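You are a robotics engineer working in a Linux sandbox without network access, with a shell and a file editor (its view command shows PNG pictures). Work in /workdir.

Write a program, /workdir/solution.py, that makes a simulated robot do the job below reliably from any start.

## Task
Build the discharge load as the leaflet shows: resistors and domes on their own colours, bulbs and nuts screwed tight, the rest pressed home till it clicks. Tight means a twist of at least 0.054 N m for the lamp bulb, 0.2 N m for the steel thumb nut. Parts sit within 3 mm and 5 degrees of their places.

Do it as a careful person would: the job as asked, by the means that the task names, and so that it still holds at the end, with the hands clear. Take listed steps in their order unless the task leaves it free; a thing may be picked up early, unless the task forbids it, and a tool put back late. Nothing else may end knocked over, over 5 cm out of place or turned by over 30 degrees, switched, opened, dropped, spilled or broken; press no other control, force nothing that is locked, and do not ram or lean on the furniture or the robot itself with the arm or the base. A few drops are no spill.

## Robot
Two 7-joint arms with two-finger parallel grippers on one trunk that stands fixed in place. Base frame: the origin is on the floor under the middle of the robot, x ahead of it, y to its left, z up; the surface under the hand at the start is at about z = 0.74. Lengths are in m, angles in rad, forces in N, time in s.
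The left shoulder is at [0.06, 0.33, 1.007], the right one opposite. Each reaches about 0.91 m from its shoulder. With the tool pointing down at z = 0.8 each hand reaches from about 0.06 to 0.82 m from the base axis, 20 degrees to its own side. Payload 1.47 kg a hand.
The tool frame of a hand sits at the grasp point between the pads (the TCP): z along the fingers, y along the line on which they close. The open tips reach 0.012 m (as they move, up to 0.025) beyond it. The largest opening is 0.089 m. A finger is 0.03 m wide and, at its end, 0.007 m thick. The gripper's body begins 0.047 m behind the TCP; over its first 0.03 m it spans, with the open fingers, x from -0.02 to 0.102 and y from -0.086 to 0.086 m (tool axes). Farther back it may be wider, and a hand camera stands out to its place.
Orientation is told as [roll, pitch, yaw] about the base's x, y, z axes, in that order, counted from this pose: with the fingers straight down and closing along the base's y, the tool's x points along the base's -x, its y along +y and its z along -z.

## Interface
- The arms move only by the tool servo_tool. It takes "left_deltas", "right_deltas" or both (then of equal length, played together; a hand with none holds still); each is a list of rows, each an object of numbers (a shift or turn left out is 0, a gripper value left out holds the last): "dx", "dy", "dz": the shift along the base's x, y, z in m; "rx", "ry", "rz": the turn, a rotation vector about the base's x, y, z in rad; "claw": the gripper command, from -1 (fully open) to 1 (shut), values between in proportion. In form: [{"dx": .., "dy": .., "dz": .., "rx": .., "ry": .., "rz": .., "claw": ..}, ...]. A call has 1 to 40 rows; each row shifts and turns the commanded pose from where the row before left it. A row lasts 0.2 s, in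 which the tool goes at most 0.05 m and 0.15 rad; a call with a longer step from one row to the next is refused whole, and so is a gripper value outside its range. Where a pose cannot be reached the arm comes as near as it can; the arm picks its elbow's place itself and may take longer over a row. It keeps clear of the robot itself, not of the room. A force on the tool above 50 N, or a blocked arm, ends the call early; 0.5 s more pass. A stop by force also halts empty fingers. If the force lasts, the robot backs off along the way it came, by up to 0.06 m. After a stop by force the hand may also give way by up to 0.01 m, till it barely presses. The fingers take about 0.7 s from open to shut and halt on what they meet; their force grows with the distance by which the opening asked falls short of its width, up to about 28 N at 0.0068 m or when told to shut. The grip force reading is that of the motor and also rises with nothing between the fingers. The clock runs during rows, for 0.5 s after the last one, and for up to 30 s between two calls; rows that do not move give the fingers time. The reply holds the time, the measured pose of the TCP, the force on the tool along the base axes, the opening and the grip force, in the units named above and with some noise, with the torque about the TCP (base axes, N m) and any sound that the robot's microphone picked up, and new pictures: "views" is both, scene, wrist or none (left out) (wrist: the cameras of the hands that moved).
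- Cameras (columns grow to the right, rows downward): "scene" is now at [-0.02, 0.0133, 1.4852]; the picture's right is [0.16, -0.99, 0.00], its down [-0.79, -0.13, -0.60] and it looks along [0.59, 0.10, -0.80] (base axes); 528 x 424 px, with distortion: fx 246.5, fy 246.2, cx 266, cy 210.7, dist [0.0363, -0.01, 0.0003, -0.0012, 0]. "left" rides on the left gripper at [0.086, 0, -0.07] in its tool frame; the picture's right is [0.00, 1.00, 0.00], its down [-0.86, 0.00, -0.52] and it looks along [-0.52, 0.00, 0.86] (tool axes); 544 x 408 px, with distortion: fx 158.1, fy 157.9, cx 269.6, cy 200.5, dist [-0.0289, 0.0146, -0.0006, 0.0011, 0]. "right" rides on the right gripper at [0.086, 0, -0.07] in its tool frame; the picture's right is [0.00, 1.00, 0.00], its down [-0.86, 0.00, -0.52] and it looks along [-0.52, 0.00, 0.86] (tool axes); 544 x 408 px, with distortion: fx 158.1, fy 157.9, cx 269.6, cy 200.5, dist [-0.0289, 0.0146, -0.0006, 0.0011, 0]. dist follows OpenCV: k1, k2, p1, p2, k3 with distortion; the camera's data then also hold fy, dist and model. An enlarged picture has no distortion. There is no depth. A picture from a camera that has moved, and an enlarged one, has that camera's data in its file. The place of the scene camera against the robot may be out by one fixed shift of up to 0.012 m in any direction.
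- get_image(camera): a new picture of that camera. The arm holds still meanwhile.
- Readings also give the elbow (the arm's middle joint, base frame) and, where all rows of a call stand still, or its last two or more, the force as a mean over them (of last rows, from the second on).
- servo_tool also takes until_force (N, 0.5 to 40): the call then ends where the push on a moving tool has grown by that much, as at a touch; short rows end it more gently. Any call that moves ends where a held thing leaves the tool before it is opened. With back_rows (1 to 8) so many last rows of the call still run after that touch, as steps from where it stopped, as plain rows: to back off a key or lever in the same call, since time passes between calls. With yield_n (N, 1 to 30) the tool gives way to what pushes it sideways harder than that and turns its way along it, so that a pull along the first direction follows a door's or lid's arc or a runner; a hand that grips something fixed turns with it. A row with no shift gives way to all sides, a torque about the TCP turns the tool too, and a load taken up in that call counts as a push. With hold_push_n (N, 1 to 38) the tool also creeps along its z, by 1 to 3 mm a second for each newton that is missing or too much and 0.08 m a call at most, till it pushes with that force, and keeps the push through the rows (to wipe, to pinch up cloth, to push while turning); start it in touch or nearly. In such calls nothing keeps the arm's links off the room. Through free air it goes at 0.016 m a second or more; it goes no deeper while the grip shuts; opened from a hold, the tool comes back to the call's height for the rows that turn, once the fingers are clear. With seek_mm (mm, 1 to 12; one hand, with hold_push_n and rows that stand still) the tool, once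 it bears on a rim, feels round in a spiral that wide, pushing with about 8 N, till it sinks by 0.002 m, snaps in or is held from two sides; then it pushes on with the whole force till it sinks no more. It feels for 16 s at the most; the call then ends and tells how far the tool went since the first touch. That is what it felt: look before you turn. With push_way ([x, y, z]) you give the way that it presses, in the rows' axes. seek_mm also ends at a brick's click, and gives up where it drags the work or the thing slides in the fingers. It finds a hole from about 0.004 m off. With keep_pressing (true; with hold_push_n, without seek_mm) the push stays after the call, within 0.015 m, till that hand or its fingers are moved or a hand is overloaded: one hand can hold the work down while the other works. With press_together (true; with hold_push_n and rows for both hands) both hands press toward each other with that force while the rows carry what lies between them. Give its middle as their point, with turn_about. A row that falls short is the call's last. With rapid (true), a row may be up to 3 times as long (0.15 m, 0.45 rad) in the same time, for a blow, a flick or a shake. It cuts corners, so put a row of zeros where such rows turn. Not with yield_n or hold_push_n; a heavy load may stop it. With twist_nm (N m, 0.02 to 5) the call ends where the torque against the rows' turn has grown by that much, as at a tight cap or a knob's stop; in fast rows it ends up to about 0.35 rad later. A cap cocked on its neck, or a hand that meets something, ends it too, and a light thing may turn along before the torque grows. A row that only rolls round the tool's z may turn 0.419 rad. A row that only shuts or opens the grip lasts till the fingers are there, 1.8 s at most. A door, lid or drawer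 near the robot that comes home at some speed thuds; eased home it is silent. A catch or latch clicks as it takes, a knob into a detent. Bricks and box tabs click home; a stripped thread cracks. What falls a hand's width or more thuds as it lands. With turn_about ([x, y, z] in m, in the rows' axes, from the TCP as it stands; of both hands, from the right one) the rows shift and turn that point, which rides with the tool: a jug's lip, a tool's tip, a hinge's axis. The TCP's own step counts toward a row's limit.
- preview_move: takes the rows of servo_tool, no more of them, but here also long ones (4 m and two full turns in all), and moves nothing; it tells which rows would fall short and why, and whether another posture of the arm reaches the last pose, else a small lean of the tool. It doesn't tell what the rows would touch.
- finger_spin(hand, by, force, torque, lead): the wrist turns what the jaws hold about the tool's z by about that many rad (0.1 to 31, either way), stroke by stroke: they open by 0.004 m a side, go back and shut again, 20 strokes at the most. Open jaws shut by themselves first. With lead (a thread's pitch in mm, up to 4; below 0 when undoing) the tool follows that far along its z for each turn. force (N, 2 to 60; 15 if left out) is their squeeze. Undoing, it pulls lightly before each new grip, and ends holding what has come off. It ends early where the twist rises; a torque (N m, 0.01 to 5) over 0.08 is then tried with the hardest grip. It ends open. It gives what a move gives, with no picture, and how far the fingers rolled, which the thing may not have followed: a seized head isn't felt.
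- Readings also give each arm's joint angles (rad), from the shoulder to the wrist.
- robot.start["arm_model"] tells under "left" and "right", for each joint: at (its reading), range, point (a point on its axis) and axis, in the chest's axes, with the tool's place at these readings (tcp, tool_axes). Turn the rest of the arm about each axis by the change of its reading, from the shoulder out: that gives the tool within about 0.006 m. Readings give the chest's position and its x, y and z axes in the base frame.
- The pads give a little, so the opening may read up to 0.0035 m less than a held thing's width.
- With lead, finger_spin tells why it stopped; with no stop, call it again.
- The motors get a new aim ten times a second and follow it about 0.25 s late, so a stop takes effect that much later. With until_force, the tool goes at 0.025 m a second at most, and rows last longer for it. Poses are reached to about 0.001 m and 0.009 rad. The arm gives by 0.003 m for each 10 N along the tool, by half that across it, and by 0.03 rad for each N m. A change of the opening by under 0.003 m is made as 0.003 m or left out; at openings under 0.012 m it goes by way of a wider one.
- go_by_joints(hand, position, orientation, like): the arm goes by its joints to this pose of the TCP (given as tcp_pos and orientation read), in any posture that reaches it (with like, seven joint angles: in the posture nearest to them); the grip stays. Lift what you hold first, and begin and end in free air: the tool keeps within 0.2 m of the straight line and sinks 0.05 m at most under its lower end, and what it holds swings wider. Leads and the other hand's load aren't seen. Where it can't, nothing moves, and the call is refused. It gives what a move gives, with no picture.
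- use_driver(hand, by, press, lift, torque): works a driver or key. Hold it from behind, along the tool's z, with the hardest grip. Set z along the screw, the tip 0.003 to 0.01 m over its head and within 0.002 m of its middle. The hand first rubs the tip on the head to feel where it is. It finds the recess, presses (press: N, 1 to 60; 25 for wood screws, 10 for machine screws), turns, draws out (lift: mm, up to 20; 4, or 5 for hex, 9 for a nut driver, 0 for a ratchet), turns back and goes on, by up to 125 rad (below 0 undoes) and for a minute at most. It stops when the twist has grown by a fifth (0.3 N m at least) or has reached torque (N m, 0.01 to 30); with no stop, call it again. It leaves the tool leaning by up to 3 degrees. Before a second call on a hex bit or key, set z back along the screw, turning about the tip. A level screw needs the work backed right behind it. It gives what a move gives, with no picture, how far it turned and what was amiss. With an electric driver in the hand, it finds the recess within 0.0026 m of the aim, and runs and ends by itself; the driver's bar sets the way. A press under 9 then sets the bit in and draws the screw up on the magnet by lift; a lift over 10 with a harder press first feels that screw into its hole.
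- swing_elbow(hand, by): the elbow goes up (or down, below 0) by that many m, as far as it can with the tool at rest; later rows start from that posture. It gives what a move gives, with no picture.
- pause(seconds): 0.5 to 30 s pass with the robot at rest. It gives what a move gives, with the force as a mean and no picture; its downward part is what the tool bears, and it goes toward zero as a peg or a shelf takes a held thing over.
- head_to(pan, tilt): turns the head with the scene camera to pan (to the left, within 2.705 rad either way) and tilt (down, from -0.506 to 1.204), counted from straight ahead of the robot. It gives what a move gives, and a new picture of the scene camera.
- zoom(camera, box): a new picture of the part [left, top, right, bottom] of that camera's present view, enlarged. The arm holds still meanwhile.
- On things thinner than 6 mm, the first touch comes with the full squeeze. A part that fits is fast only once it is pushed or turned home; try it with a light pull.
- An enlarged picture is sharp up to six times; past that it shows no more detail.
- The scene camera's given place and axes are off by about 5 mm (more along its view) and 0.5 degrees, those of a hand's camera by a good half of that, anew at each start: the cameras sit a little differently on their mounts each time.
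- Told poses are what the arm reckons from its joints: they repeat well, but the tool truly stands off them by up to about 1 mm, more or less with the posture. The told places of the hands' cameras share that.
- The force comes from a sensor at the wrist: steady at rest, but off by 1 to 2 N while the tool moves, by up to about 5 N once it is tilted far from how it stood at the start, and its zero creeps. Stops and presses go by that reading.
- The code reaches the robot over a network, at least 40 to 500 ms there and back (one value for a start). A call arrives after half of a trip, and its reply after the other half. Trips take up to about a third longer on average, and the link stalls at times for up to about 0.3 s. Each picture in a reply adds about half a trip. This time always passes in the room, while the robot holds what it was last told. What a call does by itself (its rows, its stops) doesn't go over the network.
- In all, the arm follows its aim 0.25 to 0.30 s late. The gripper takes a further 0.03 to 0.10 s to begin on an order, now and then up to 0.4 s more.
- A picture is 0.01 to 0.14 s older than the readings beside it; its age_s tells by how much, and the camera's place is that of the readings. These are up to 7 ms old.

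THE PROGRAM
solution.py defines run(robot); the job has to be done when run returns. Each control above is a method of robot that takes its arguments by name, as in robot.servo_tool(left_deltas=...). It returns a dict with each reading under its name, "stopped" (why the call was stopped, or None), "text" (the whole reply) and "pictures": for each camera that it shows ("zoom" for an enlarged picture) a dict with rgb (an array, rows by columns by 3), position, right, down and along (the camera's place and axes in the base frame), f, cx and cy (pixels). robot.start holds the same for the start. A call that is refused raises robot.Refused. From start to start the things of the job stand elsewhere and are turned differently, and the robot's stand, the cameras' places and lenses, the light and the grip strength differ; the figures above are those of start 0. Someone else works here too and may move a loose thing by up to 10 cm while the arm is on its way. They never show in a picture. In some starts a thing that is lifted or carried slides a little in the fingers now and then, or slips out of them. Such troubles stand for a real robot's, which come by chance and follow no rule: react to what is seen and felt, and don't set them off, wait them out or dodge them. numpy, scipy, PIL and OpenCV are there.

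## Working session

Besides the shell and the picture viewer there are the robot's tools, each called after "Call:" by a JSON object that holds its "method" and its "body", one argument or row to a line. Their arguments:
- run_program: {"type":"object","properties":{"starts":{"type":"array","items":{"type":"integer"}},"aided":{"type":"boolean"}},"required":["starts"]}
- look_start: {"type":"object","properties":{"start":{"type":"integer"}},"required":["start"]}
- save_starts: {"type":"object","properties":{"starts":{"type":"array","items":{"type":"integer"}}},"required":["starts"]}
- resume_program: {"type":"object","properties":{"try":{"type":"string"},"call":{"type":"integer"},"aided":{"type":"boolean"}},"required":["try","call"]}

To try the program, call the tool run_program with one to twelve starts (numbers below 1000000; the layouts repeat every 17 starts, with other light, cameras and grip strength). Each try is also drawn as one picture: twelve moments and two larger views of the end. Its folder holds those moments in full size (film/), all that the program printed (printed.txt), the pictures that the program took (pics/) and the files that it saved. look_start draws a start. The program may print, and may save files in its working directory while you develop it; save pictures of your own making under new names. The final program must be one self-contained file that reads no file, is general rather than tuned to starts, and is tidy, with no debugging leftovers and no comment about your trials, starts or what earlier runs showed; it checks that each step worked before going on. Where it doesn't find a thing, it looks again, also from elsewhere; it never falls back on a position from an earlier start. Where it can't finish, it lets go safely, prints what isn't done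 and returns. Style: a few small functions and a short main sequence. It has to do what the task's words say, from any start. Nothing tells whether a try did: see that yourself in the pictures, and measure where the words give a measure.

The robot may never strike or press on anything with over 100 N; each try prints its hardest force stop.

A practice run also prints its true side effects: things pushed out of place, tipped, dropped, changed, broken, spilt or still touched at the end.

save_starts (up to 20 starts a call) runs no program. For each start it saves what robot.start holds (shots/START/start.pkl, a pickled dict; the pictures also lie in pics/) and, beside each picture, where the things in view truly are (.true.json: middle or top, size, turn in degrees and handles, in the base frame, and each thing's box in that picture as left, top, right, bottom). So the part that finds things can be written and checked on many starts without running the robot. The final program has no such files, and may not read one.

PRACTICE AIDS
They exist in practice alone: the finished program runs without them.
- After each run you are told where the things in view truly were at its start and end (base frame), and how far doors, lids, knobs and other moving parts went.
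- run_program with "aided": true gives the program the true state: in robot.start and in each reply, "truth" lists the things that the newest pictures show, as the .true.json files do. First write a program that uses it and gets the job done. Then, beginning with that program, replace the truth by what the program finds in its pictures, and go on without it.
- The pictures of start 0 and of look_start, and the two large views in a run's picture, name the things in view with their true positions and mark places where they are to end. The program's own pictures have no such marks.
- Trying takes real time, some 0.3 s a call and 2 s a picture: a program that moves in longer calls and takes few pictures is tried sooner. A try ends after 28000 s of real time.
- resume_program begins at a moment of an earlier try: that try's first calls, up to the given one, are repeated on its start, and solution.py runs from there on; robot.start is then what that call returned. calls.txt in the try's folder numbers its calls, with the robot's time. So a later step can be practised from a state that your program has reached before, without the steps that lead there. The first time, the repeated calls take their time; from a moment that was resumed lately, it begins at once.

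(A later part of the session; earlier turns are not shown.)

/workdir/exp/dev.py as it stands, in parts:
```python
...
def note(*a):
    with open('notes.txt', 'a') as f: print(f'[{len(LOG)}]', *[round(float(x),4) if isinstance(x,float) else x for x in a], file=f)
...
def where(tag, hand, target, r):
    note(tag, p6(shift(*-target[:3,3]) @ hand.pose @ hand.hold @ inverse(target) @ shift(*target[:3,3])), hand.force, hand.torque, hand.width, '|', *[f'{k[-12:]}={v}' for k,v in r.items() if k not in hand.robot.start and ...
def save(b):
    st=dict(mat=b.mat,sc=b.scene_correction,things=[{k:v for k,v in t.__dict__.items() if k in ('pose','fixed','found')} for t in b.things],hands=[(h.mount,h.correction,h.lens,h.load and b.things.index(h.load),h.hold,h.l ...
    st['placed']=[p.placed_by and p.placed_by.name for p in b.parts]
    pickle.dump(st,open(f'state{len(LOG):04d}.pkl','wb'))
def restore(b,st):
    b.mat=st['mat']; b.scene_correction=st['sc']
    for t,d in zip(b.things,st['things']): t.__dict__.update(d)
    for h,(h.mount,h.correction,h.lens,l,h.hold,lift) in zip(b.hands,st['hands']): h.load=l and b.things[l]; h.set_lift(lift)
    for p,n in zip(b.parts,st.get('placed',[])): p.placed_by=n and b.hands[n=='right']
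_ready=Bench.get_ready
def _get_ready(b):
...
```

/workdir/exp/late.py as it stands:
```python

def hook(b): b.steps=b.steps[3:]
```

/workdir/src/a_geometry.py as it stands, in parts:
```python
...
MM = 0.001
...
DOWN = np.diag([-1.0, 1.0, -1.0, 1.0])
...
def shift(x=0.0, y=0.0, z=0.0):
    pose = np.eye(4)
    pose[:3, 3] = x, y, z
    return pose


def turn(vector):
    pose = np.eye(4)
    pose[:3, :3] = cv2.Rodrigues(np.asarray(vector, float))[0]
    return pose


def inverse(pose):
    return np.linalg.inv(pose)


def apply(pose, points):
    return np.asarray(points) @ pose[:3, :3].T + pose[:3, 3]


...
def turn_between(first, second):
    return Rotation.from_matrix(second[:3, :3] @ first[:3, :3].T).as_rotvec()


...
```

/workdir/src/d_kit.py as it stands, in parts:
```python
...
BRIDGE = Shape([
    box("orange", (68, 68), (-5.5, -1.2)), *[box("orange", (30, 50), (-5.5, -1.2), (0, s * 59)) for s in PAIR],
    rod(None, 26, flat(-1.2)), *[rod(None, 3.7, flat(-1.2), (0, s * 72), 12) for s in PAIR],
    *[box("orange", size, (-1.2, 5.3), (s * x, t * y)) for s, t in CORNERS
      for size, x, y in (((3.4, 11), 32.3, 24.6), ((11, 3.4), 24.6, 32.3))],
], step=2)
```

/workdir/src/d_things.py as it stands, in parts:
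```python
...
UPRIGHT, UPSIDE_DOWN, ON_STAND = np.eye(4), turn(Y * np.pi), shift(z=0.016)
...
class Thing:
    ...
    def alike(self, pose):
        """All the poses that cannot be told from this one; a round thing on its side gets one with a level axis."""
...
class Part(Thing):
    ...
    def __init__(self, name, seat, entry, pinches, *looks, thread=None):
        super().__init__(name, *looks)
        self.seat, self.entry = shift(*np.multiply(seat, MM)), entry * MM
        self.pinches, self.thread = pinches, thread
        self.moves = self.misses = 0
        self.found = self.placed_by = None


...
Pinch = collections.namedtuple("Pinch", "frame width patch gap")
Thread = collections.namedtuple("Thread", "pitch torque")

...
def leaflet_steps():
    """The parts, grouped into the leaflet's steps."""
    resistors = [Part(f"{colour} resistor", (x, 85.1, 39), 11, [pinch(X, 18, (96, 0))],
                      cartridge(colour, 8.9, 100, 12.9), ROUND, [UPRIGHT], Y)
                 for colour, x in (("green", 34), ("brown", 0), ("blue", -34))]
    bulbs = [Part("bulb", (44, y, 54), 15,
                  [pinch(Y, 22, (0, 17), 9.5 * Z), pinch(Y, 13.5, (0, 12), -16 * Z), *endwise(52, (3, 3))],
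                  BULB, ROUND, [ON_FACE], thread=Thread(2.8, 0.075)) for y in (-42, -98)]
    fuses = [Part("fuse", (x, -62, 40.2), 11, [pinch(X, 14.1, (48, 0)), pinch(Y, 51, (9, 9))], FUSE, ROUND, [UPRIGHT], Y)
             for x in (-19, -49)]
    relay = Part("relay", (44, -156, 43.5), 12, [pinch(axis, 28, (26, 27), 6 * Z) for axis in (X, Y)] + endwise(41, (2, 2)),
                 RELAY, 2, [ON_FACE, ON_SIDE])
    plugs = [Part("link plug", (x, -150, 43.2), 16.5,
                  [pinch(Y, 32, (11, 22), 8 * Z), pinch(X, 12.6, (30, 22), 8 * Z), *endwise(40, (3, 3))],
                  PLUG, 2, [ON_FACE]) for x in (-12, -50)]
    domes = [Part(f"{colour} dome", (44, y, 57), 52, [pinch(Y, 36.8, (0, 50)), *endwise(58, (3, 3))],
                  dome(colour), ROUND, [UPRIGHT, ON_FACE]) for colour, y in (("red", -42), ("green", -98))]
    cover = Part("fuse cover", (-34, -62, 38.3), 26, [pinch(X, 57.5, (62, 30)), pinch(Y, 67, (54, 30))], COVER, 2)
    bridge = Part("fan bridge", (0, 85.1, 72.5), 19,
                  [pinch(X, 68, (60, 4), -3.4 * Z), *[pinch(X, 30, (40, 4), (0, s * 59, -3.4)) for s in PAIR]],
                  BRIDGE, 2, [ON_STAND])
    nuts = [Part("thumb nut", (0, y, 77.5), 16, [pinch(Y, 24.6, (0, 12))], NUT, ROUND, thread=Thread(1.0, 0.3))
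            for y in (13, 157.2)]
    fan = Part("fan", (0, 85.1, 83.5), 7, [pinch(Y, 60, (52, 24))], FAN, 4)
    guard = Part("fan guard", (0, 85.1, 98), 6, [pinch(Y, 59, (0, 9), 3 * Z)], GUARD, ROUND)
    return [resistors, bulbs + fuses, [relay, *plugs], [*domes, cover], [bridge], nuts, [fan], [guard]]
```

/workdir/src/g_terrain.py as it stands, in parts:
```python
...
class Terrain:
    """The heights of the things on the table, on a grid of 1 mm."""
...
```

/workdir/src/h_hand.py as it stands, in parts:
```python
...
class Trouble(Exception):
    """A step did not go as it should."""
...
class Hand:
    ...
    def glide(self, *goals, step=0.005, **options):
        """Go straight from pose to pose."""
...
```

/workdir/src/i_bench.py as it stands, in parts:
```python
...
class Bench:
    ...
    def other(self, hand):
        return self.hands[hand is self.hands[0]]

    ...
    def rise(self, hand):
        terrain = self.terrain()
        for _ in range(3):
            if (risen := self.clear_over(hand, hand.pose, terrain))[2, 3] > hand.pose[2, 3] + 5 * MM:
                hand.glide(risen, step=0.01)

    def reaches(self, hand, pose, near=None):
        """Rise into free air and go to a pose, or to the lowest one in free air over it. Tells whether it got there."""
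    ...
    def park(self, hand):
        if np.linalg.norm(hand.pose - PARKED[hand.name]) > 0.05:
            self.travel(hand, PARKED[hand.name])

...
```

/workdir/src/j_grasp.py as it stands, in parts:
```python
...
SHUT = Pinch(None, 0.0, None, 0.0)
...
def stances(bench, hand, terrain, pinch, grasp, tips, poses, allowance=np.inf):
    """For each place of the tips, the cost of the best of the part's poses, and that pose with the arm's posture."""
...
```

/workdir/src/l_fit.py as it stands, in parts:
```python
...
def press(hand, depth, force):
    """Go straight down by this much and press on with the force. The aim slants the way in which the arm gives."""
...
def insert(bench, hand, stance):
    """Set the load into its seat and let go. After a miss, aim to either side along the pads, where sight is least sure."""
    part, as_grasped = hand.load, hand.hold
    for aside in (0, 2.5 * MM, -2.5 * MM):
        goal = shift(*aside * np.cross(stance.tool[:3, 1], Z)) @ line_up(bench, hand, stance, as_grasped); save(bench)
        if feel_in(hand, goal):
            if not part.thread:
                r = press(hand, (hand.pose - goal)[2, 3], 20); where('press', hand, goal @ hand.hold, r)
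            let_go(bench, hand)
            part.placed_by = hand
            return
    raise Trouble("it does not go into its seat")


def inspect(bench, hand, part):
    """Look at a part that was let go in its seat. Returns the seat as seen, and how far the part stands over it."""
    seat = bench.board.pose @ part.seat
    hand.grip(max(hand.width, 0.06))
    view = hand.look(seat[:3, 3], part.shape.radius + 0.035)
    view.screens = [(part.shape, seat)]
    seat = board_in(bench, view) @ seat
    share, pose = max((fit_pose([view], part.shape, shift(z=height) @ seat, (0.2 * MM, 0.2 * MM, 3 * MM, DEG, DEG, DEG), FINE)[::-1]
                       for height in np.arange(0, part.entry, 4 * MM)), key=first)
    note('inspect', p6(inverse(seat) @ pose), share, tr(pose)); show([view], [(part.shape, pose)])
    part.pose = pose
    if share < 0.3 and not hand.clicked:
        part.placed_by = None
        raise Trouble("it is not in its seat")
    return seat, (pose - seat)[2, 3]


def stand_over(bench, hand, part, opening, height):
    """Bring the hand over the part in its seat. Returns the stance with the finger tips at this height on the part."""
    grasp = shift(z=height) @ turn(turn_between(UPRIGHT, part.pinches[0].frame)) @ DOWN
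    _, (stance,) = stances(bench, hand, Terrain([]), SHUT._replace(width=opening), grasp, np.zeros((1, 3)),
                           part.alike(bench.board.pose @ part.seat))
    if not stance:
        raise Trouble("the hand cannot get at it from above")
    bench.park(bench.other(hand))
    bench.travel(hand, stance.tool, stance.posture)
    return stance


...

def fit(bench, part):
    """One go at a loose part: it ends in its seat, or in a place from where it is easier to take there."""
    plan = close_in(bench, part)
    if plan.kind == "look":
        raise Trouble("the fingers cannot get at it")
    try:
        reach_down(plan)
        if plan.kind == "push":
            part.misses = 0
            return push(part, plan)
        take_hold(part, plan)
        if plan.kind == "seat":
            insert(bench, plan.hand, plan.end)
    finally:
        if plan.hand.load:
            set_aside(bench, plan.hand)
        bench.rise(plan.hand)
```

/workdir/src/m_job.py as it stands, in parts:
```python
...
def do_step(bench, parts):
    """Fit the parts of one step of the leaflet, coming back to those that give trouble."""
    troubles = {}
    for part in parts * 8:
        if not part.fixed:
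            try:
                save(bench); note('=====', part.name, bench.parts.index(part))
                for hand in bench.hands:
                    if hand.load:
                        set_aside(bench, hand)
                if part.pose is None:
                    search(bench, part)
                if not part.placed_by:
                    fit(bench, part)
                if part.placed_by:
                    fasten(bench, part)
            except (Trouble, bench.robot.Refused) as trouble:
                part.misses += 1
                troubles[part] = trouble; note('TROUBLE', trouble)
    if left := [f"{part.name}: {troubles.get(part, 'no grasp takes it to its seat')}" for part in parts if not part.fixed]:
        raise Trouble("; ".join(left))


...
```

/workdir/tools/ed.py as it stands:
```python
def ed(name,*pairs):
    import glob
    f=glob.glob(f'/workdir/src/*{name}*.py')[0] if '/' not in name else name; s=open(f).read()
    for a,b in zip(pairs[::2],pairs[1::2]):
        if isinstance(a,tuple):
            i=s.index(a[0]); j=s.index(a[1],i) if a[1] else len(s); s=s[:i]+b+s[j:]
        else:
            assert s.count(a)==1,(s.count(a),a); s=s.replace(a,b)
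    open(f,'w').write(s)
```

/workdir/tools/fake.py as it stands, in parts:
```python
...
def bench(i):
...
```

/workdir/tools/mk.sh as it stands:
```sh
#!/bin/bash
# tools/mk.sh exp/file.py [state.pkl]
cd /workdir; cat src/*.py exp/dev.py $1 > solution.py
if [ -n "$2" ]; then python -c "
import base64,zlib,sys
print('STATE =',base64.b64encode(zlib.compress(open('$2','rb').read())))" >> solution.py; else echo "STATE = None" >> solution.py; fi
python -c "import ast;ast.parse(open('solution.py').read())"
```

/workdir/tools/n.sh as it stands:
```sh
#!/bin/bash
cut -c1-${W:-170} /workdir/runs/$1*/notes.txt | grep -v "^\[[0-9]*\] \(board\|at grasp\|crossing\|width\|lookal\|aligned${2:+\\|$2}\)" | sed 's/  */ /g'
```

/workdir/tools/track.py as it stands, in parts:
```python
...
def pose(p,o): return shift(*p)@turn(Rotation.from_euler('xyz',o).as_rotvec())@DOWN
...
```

```bash
cd /workdir && python - <<'E'
import sys; sys.path.insert(0,'tools')
from ed import ed
ed('l_fit','''            part.placed_by = hand
''','''            part.placed, part.clicked = True, hand.clicked
''','''    if share < 0.3 and not hand.clicked:
        part.placed_by = None
''','''    if share < 0.3 and not part.clicked:
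        part.placed = False
''',('def stand_over','def fit('),'''def stand_over(bench, part, opening, height):
    """Bring a hand over the part in its seat. Returns it and the stance with its tips at this height on the part."""
    seat, grasp = bench.board.pose @ part.seat, shift(z=height) @ turn(turn_between(UPRIGHT, part.pinches[0].frame)) @ DOWN

    def remoteness(hand):
        return max(0.67, np.linalg.norm((seat[:3, 3] - hand.arm.shoulder)[:2])), np.linalg.norm((seat - hand.pose)[:3, 3])

    for hand in sorted(bench.hands, key=remoteness):
        bench.park(bench.other(hand))
        _, (stance,) = stances(bench, hand, Terrain([]), SHUT._replace(width=opening), grasp, np.zeros((1, 3)), part.alike(seat))
        if stance and bench.reaches(hand, stance.tool, stance.posture):
            return hand, stance
    raise Trouble("no hand can get at it from above")


def screw_tight(hand, pitch, torque):
    """Run down what is between the fingers and tighten it. Tells whether the twist twice rose to the torque."""
    def rises_to(twist, by):
        reply = hand.note(hand.robot.finger_spin(hand=hand.name, by=by, torque=twist, lead=pitch)); note('spin', hand.pose[:3,3], reply["fingers rolled"], reply['strokes'])
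        return "rose to the torque" in str(reply["stopped"])

    return (any(rises_to(min(torque, 0.1), 31) for _ in range(5))
            and all(any(rises_to(torque, 2.5) for _ in range(3)) for _ in range(2)))


def fasten(bench, part):
    """Screw a part in its seat tight, or press it home with the finger tips, until it is seen to be fully down."""
    grip = part.pinches[0]
    if part.thread:
        opening, height = grip.width + 0.014, apply(grip.frame, grip.patch)[:, 2].min() + 2.5 * MM
    else:
        opening, height = max(0, grip.width - 0.018), part.shape.corners[:, 2].max()
    hand, stance = stand_over(bench, part, opening, height)
    fast = not part.thread and (part.clicked or part.shape is BRIDGE)
    for tries in range(4):
        seat, proud = inspect(bench, hand, part); save(bench)
        if fast and proud < (2.2 if tries else 1.2) * MM:
            part.pose, part.fixed = bench.board.pose @ part.seat, True
            return
        if tries < 3:
            touch = shift(*(seat - stance.part)[:3, 3] + proud * Z) @ stance.tool
            hand.grip(opening); hand.hold = inverse(stance.tool) @ stance.part
            r = hand.glide(shift(z=0.02) @ touch, touch, until_force=5); where('above', hand, seat, r)
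            if part.thread:
                fast = screw_tight(hand, part.thread.pitch, part.thread.tight * (1.35 - 0.12 * tries))
            else:
                hand.clicked = part.clicked
                r = press(hand, proud + (hand.pose - touch)[2, 3], 32 + 6 * tries); where('top press', hand, seat, r)
                fast = part.clicked = hand.clicked
            bench.rise(hand)
    part.placed = False
    raise Trouble("it does not go home")


''')
ed('m_job','not part.placed_by','not part.placed','if part.placed_by','if part.placed')
ed('d_things','self.found = self.placed_by = None','self.found, self.placed, self.clicked = None, False, False','"pitch torque"','"pitch tight"','Thread(2.8, 0.075)','Thread(2.8, 0.054)','Thread(1.0, 0.3)','Thread(1.0, 0.2)')
ed('exp/dev.py',"    st['placed']=[p.placed_by and p.placed_by.name for p in b.parts]\n","","    for p,n in zip(b.parts,st.get('placed',[])): p.placed_by=n and b.hands[n=='right']\n","","'found')","'found','placed','clicked')")
E
printf '\ndef hook(b): b.steps=b.steps[4:]\n' > exp/late.py; tools/mk.sh exp/late.py
```

```text
(no output)
```

Call:
{"method": "run_program", "body": {
  "starts": [52,53],
  "aided": true
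}}

```text
start 52: the program ran to its end; ended at 846 s after 327 calls; force stops 0; side effects: none; picture: runs/018_start52/film.png
truly, at the start (base frame, m): fan bridge middle [0.696, 0.304, 0.761], turned -90.0 degrees; green power resistor middle [0.505, 0.074, 0.749], turned -98.0 degrees; brown power resistor middle [0.506, 0.374, 0.749], turned 171.0 degrees; blue power resistor middle [0.43, 0.219, 0.749], turned -26.0 degrees; cooling fan middle [0.423, 0.472, 0.752], turned 80.0 degrees; fan guard middle [0.608, 0.421, 0.748], turned -179.0 degrees; cartridge fuse middle [0.755, -0.343, 0.747], turned -171.0 degrees; lamp bulb middle [0.78, -0.229, 0.751], turned -143.0 degrees; red lamp dome middle [0.782, -0.422, 0.758], turned -63.0 degrees; link plug middle [0.486, -0.073, 0.746], turned 83.0 degrees; steel thumb nut middle [0.696, -0.058, 0.746], turned -140.0 degrees; cartridge fuse middle [0.501, -0.199, 0.747], turned 38.0 degrees; lamp bulb middle [0.521, -0.364, 0.759], turned 149.0 degrees; green lamp dome middle [0.851, -0.246, 0.758], turned -51.0 degrees; link plug middle [0.628, -0.296, 0.754], turned -70.0 degrees; steel thumb nut middle [0.68, -0.376, 0.746], turned 130.0 degrees
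truly, at the end (base frame, m): fan bridge middle [0.603, 0.072, 0.812], turned -90.0 degrees; green power resistor middle [0.505, 0.074, 0.749], turned -98.0 degrees; brown power resistor middle [0.506, 0.374, 0.749], turned 171.0 degrees; blue power resistor middle [0.43, 0.219, 0.749], turned -26.0 degrees; cooling fan middle [0.603, 0.072, 0.825], turned 90.0 degrees; fan guard middle [0.603, 0.072, 0.839], turned 133.0 degrees; cartridge fuse middle [0.755, -0.343, 0.747], turned -171.0 degrees; lamp bulb middle [0.78, -0.229, 0.751], turned -143.0 degrees; red lamp dome middle [0.782, -0.422, 0.758], turned -63.0 degrees; link plug middle [0.486, -0.073, 0.746], turned 83.0 degrees; steel thumb nut middle [0.603, 0.0, 0.818], turned -160.0 degrees; cartridge fuse middle [0.501, -0.199, 0.747], turned 38.0 degrees; lamp bulb middle [0.521, -0.364, 0.759], turned 149.0 degrees; green lamp dome middle [0.851, -0.246, 0.758], turned -51.0 degrees; link plug middle [0.628, -0.296, 0.754], turned -70.0 degrees; steel thumb nut middle [0.603, 0.144, 0.818], turned 163.0 degrees

start 53: the program ran to its end; ended at 750 s after 275 calls; force stops 0; side effects: none; picture: runs/018_start53/film.png
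truly, at the start (base frame, m): fan bridge middle [0.687, 0.252, 0.761], turned -87.0 degrees; green power resistor middle [0.396, 0.148, 0.753], turned -168.0 degrees; brown power resistor middle [0.421, 0.065, 0.749], turned -156.0 degrees; blue power resistor middle [0.465, 0.419, 0.749], turned -6.0 degrees; cooling fan middle [0.477, 0.339, 0.752], turned 1.0 degrees; fan guard middle [0.614, 0.406, 0.748], turned 46.0 degrees; cartridge fuse middle [0.436, -0.216, 0.747], turned 148.0 degrees; lamp bulb middle [0.373, -0.349, 0.751], turned -156.0 degrees; red lamp dome middle [0.719, -0.466, 0.758], turned -96.0 degrees; link plug middle [0.628, -0.405, 0.754], turned 119.0 degrees; steel thumb nut middle [0.726, -0.328, 0.746], turned 105.0 degrees; cartridge fuse middle [0.662, -0.352, 0.747], turned -53.0 degrees; lamp bulb middle [0.9, -0.31, 0.751], turned -98.0 degrees; green lamp dome middle [0.808, -0.444, 0.758], turned -58.0 degrees; link plug middle [0.623, -0.266, 0.75], turned -77.0 degrees; steel thumb nut middle [0.737, -0.375, 0.746], turned -169.0 degrees
truly, at the end (base frame, m): fan bridge middle [0.603, 0.022, 0.812], turned -90.0 degrees; green power resistor middle [0.396, 0.148, 0.753], turned -168.0 degrees; brown power resistor middle [0.421, 0.065, 0.749], turned -156.0 degrees; blue power resistor middle [0.465, 0.419, 0.749], turned -6.0 degrees; cooling fan middle [0.603, 0.022, 0.825], turned 0.0 degrees; fan guard middle [0.603, 0.022, 0.839], turned 60.0 degrees; cartridge fuse middle [0.436, -0.216, 0.747], turned 148.0 degrees; lamp bulb middle [0.373, -0.349, 0.751], turned -156.0 degrees; red lamp dome middle [0.719, -0.466, 0.758], turned -96.0 degrees; link plug middle [0.628, -0.405, 0.754], turned 119.0 degrees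; steel thumb nut middle [0.603, -0.05, 0.818], turned 134.0 degrees; cartridge fuse middle [0.662, -0.352, 0.747], turned -53.0 degrees; lamp bulb middle [0.9, -0.31, 0.751], turned -98.0 degrees; green lamp dome middle [0.808, -0.444, 0.758], turned -58.0 degrees; link plug middle [0.623, -0.266, 0.75], turned -77.0 degrees; steel thumb nut middle [0.603, 0.094, 0.818], turned -147.0 degrees
```

```bash
cd /workdir; tools/n.sh 018_start52 "stopped: finger" | head -100
```

```text
[61] lost ['stand']
[61] ===== fan bridge 13
[61] plan fan bridge seat 0.4 l w68+3.0 tilt 0/0 skew 0.00 hold [ 0. -0. 4.]
[73] refined fan bridge [695.2 304.7 762. -0. 0.1 0.6] [0.18 0.54 0.54 0.54 0.18 0.2 0.18 0.36 0.28 0.18]
[73] plan fan bridge seat 0.4 l w68+3.0 tilt 0/0 skew 0.00 hold [-0. 0. 2.]
[82] inhand [ 0.4 0.8 -0.1 0. 0.2 -0.2] 0.5459 0.5459 TRUE bridge d=[ 0.1 0.1 -1.2] tilt 0 yaw -90.0 own 0
[85] inhand [ 0. 0.9 -0.3 -0.3 0.2 -0.2] 0.5373 0.5373 TRUE bridge d=[ 0.5 -0.1 -0.8] tilt 0 yaw -90.0 own 0
[87] touch [ 0.3 -0.2 1.5 0.1 -0.1 -0.1] [0.2 0.2 0.8] [-0.07 0. 0.01] 0.068 |
[88] press [ 0. -0.2 1.2 -0.4 -0.5 -0.1] [-0.6 0.4 2. ] [0.15 0.03 0.05] 0.068 |
[94] inspect [ 0.2 -0.1 0.8 0. -0.1 -0. ] 0.5491 TRUE bridge d=[ 0.9 -0.5 -0.8] tilt 0 yaw -90.0 own 0
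[94] ===== thumb nut 14
[94] plan thumb nut aside 1.3 r w25+3.0 tilt 0/0 skew 0.00 hold [ 4. 0. 20.]
[108] plan thumb nut look 1.3 r w25+3.0 tilt -0/-0 skew 0.00 hold [ 4. 0. 20.]
[111] TROUBLE it is no longer where it was
[111] ===== thumb nut 15
[111] plan thumb nut seat 2.4 r w25+3.0 tilt 5/7 skew 0.01 hold [-8. -0. 22.]
[124] refined thumb nut [696.2 -57. 746.9 0.1 -0.1 12.2] [0.68 0.65]
[124] plan thumb nut seat 2.4 r w25+3.0 tilt 8/7 skew -0.00 hold [-8. -0. 22.]
[129] TROUBLE the fingers did not get hold of it
[129] ===== thumb nut 14
[129] plan thumb nut seat 17.5 r w25+3.0 tilt -15/-15 skew 0.00 hold [-16. 0. 28.]
[135] plan thumb nut seat 1.9 r w25+3.0 tilt -1/0 skew 0.01 hold [ 4. -0. 22.]
[140] refined thumb nut [ 724.2 -126.9 746.8 -0. 0. 13.6] [0.5 0.46 0.45 0.44 0.34 0.23 0.34 0.28 0.25 0.31]
[140] plan thumb nut seat 1.9 r w25+3.0 tilt -0/0 skew 0.00 hold [ 4. -0. 22.]
[149] inhand [ 0.5 0.2 0.5 0.1 -0. 0. ] 0.4725 0.4725 TRUE mb nut d=[ 0.9 -1.1 0.7] tilt 0 yaw -148.0 own 0
[152] inhand [ 0.5 0.3 0.5 0.1 -0.1 0. ] 0.3834 0.3834 TRUE mb nut d=[ 0.2 -1.3 -0.1] tilt 0 yaw -148.0 own 0
[154] touch [-0.3 -0.1 13.8 -0.1 -0. 0. ] [-0.4 0.1 -0.3] [-0.01 -0.06 0. ] 0.0248 |
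[155] stopped: servo_tool stopped in row 3 (right hand): it sank and bears again, or is held from two sides; the commanded pose is now the measured one
[155] seek [-0.8 0.1 6.7 0.7 -1.2 -0.1] [-0.3 0.4 0.1] [-0.05 -0.02 -0.01] 0.0248 | first touch=[-0.0005, -0.0003, -0.0002]
[161] inspect [ 0.1 -0. 7.5 0.1 -0. -0. ] 0.6283 TRUE mb nut d=[-0.4 -0.3 -0.7] tilt 0 yaw -149.0 own 0
[163] above [ -0. -0.4 7.2 0.3 0.2 -150.1] [-0.1 0.3 0.4] [-0.05 -0.03 0. ] 0.0388 |
[164] spin [0.6035 0.0015 0.8428] 18.675 7
[165] spin [0.6033 0.0011 0.839 ] 15.708 6
[166] spin [0.6032 0.0008 0.8385] 2.321 3
[167] spin [0.6031 0.0011 0.8385] 0.175 2
[168] spin [0.6038 0.0001 0.8386] 1.117 4
[172] inspect [-0. -0. 1.3 0. -0.1 0. ] 0.7265 TRUE mb nut d=[ 0.4 -0.3 -0.6] tilt 0 yaw -160.0 own 0
[172] ===== thumb nut 15
[172] plan thumb nut look 1.3 r w25+3.0 tilt -1/-1 skew -0.00 hold [ 4. 0. 20.]
[176] TROUBLE it is no longer where it was
[176] ===== thumb nut 15
[186] plan thumb nut seat 2.3 r w25+3.0 tilt 8/7 skew 0.00 hold [-8. 0. 22.]
[198] refined thumb nut [ 681.3 -376.1 746.6 -0. 0.1 17.9] [0.76 0.73]
[198] plan thumb nut seat 2.3 r w25+3.0 tilt 7/7 skew 0.00 hold [-8. 0. 22.]
[207] inhand [0.2 0.3 0.2 0.2 0. 0. ] 0.4696 0.4696 TRUE mb nut d=[ 0.3 -1.1 -0.6] tilt 0 yaw 174.0 own 0
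[210] inhand [-0. 0.1 -0. 0.1 0. 0. ] 0.3808 0.3808 TRUE mb nut d=[ 0.6 -1.3 -0.1] tilt 0 yaw 174.0 own 0
[212] touch [-0.1 0.4 14.1 0.2 0.1 0.2] [-0.2 0.4 -0.3] [-0.11 0.01 -0.01] 0.0248 |
[213] stopped: servo_tool stopped in row 3 (right hand): it sank and bears again, or is held from two sides; the commanded pose is now the measured one
[213] seek [-0.5 0.1 7.1 1. -1.1 -0.5] [0.4 0.6 0.1] [-0.07 0.04 -0.01] 0.0244 | first touch=[-0.0003, -0.0003, 0.0]
[222] inspect [-0. 0. 6.8 -0.1 -0.1 0. ] 0.5718 TRUE mb nut d=[ 1. 0.7 -0.5] tilt 0 yaw 177.0 own 0
[224] above [ -0.1 -0.3 6.2 0.3 -0.1 164.9] [-0.1 0.6 0.4] [-0.08 -0.03 0.03] 0.038 |
[225] spin [0.6035 0.1442 0.8418] 19.024 7
[226] spin [0.6032 0.1445 0.8382] 15.708 6
[227] spin [0.6032 0.1447 0.8377] 2.321 3
[228] spin [0.6036 0.1447 0.8376] 0.017 2
[229] spin [0.6038 0.1448 0.8375] 0.017 2
[233] inspect [ 0. 0. 1.2 0. 0. -0. ] 0.6017 TRUE mb nut d=[ 1.1 -0.9 -0.2] tilt 0 yaw 163.0 own 0
[233] ===== fan 16
[233] plan fan seat 0.7 l w60+3.0 tilt -0/0 skew -0.00 hold [ 0. 0. 18.]
[245] refined fan [421.5 471.7 751.7 0.1 0.3 80.7] [0.94 0.91]
[245] plan fan seat 0.7 l w60+3.0 tilt -0/0 skew 0.00 hold [-0. -0. 18.]
[254] inhand [ 0.2 0.9 -0.2 0.3 0. -0.2] 0.7947 0.7947 TRUE ng fan d=[ 1.5 -0.1 1. ] tilt 0 yaw 90.0 own 0
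[257] inhand [ 0.2 0.8 -0.7 0.3 0.1 -0.2] 0.8471 0.8471 TRUE ng fan d=[1.3 0.1 0.4] tilt 0 yaw 90.0 own 0
[259] touch [ 0.6 0.3 4.4 0.1 0. -0.1] [-0.1 0.6 -0.4] [-0.04 0.06 0.02] 0.06 |
[260] seek [ 0.2 0.3 1.9 -0. 0.1 0.2] [0.2 2.7 7.8] [ 0.06 0.01 -0.04] 0.06 | first touch=[-0.0003, 0.0004, 0.0]
[265] inhand [ 0.3 0.7 -0.5 0.2 -0. -0.4] 0.8858 0.8858 TRUE ng fan d=[1.3 0.5 0.5] tilt 0 yaw 90.0 own 0
[268] inhand [ 0.2 0.8 -0.7 0.3 0.1 -0.3] 0.8514 0.8514 TRUE ng fan d=[ 0.6 0.4 -0.1] tilt 0 yaw 90.0 own 0
[270] touch [ 0. -0.8 6.7 0.1 -0.1 0. ] [0.1 0.1 0.9] [0.02 0.09 0.04] 0.06 |
[271] stopped: servo_tool stopped in row 3 (left hand): it sank and bears again, or is held from two sides; the commanded pose is now the measured one
[271] seek [ 2. 1. 2.4 -0.5 -1.4 -0.9] [ 1.4 -0.7 1.2] [-0.05 0.08 0.03] 0.06 | first touch=[0.0013, 0.0019, -0.0044]
[272] press [ 2.1 1. 2.2 -0.5 -1.7 -0.9] [ 1. -0.2 2.2] [-0.04 0.07 0.03] 0.06 |
[278] inspect [ 0.1 0.4 1.6 -0.6 0.2 -0.3] 0.8729 TRUE ng fan d=[0.6 0.4 0.9] tilt 0 yaw 89.0 own 1
[280] above [ 0. -0.4 2.7 -0. 0.4 179.7] [-0.2 0.3 0.8] [-0.04 0.01 0.02] 0.0416 |
[281] heard: servo_tool snap
[281] top press [ 0.8 -10. -3.4 -3.7 5. 179.8] [-1.2 1.3 2.9] [-0.09 0.1 -0.01] 0.0428 | heard=snap
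[285] inspect [ 0.1 0.2 0.1 -0.3 0.5 -0. ] 0.8391 TRUE ng fan d=[0.6 0.5 1.3] tilt 0 yaw 90.0 own 1
[285] ===== fan guard 17
[285] plan fan guard seat 2.3 l w59+3.0 tilt -0/0 skew -0.01 hold [ 4. 0. 21.]
[296] refined fan guard [607.7 421.6 748.6 -0.2 0. 20.5] [0.73 0.7 ]
[296] plan fan guard seat 2.3 l w59+3.0 tilt -0/0 skew 0.00 hold [ 4. -0. 21.]
[305] inhand [ 0.6 1.3 0.1 0.2 0.3 -0. ] 0.6593 0.6593 TRUE guard d=[ 0.3 0.3 -0.8] tilt 0 yaw 131.0 own 0
[308] inhand [ 0.5 1.4 0.2 0.1 0.2 -0. ] 0.7713 0.7713 TRUE guard d=[0.1 0.7 0. ] tilt 0 yaw 132.0 own 0
[310] touch [ 1. 0.4 3.2 0.1 -0. 0.2] [0.2 0.2 1. ] [-0.05 0.02 0.04] 0.0588 |
[311] stopped: servo_tool stopped in row 3 (left hand): it sank and bears again, or is held from two sides; the commanded pose is now the measured one
[311] seek [ 0.6 -0.1 3.5 -0.1 -1.2 0.2] [1.6 0.3 1.2] [-0.06 0.04 0.02] 0.0588 | first touch=[-0.0012, 0.0, 0.0002]
[312] press [ 0.6 -0.1 1.5 -0.3 -1.9 0.1] [1.2 0.5 0.5] [-0.04 0. 0.01] 0.0584 |
[318] inspect [ 0.1 -0. 2.7 -0.1 0.3 0.1] 0.7855 TRUE guard d=[0.5 0.4 0.3] tilt 0 yaw 133.0 own 0
[320] above [ 0.6 0.3 3. -0.3 0.1 149.9] [0.1 0.1 1.8] [-0.03 0.05 0.02] 0.0413 |
[321] heard: servo_tool snap
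[321] top press [ 1.1 0.5 0.8 -1.2 0.3 149.9] [-0.8 1. 2.4] [0. 0.06 0.01] 0.0496 | heard=snap
[325] inspect [ 0.3 0.2 1.3 -0.2 0.5 0. ] 0.7715 TRUE guard d=[ 0.5 0.2 -0.5] tilt 0 yaw 133.0 own 0
[327] real time 946.7919 in calls 867.09
```

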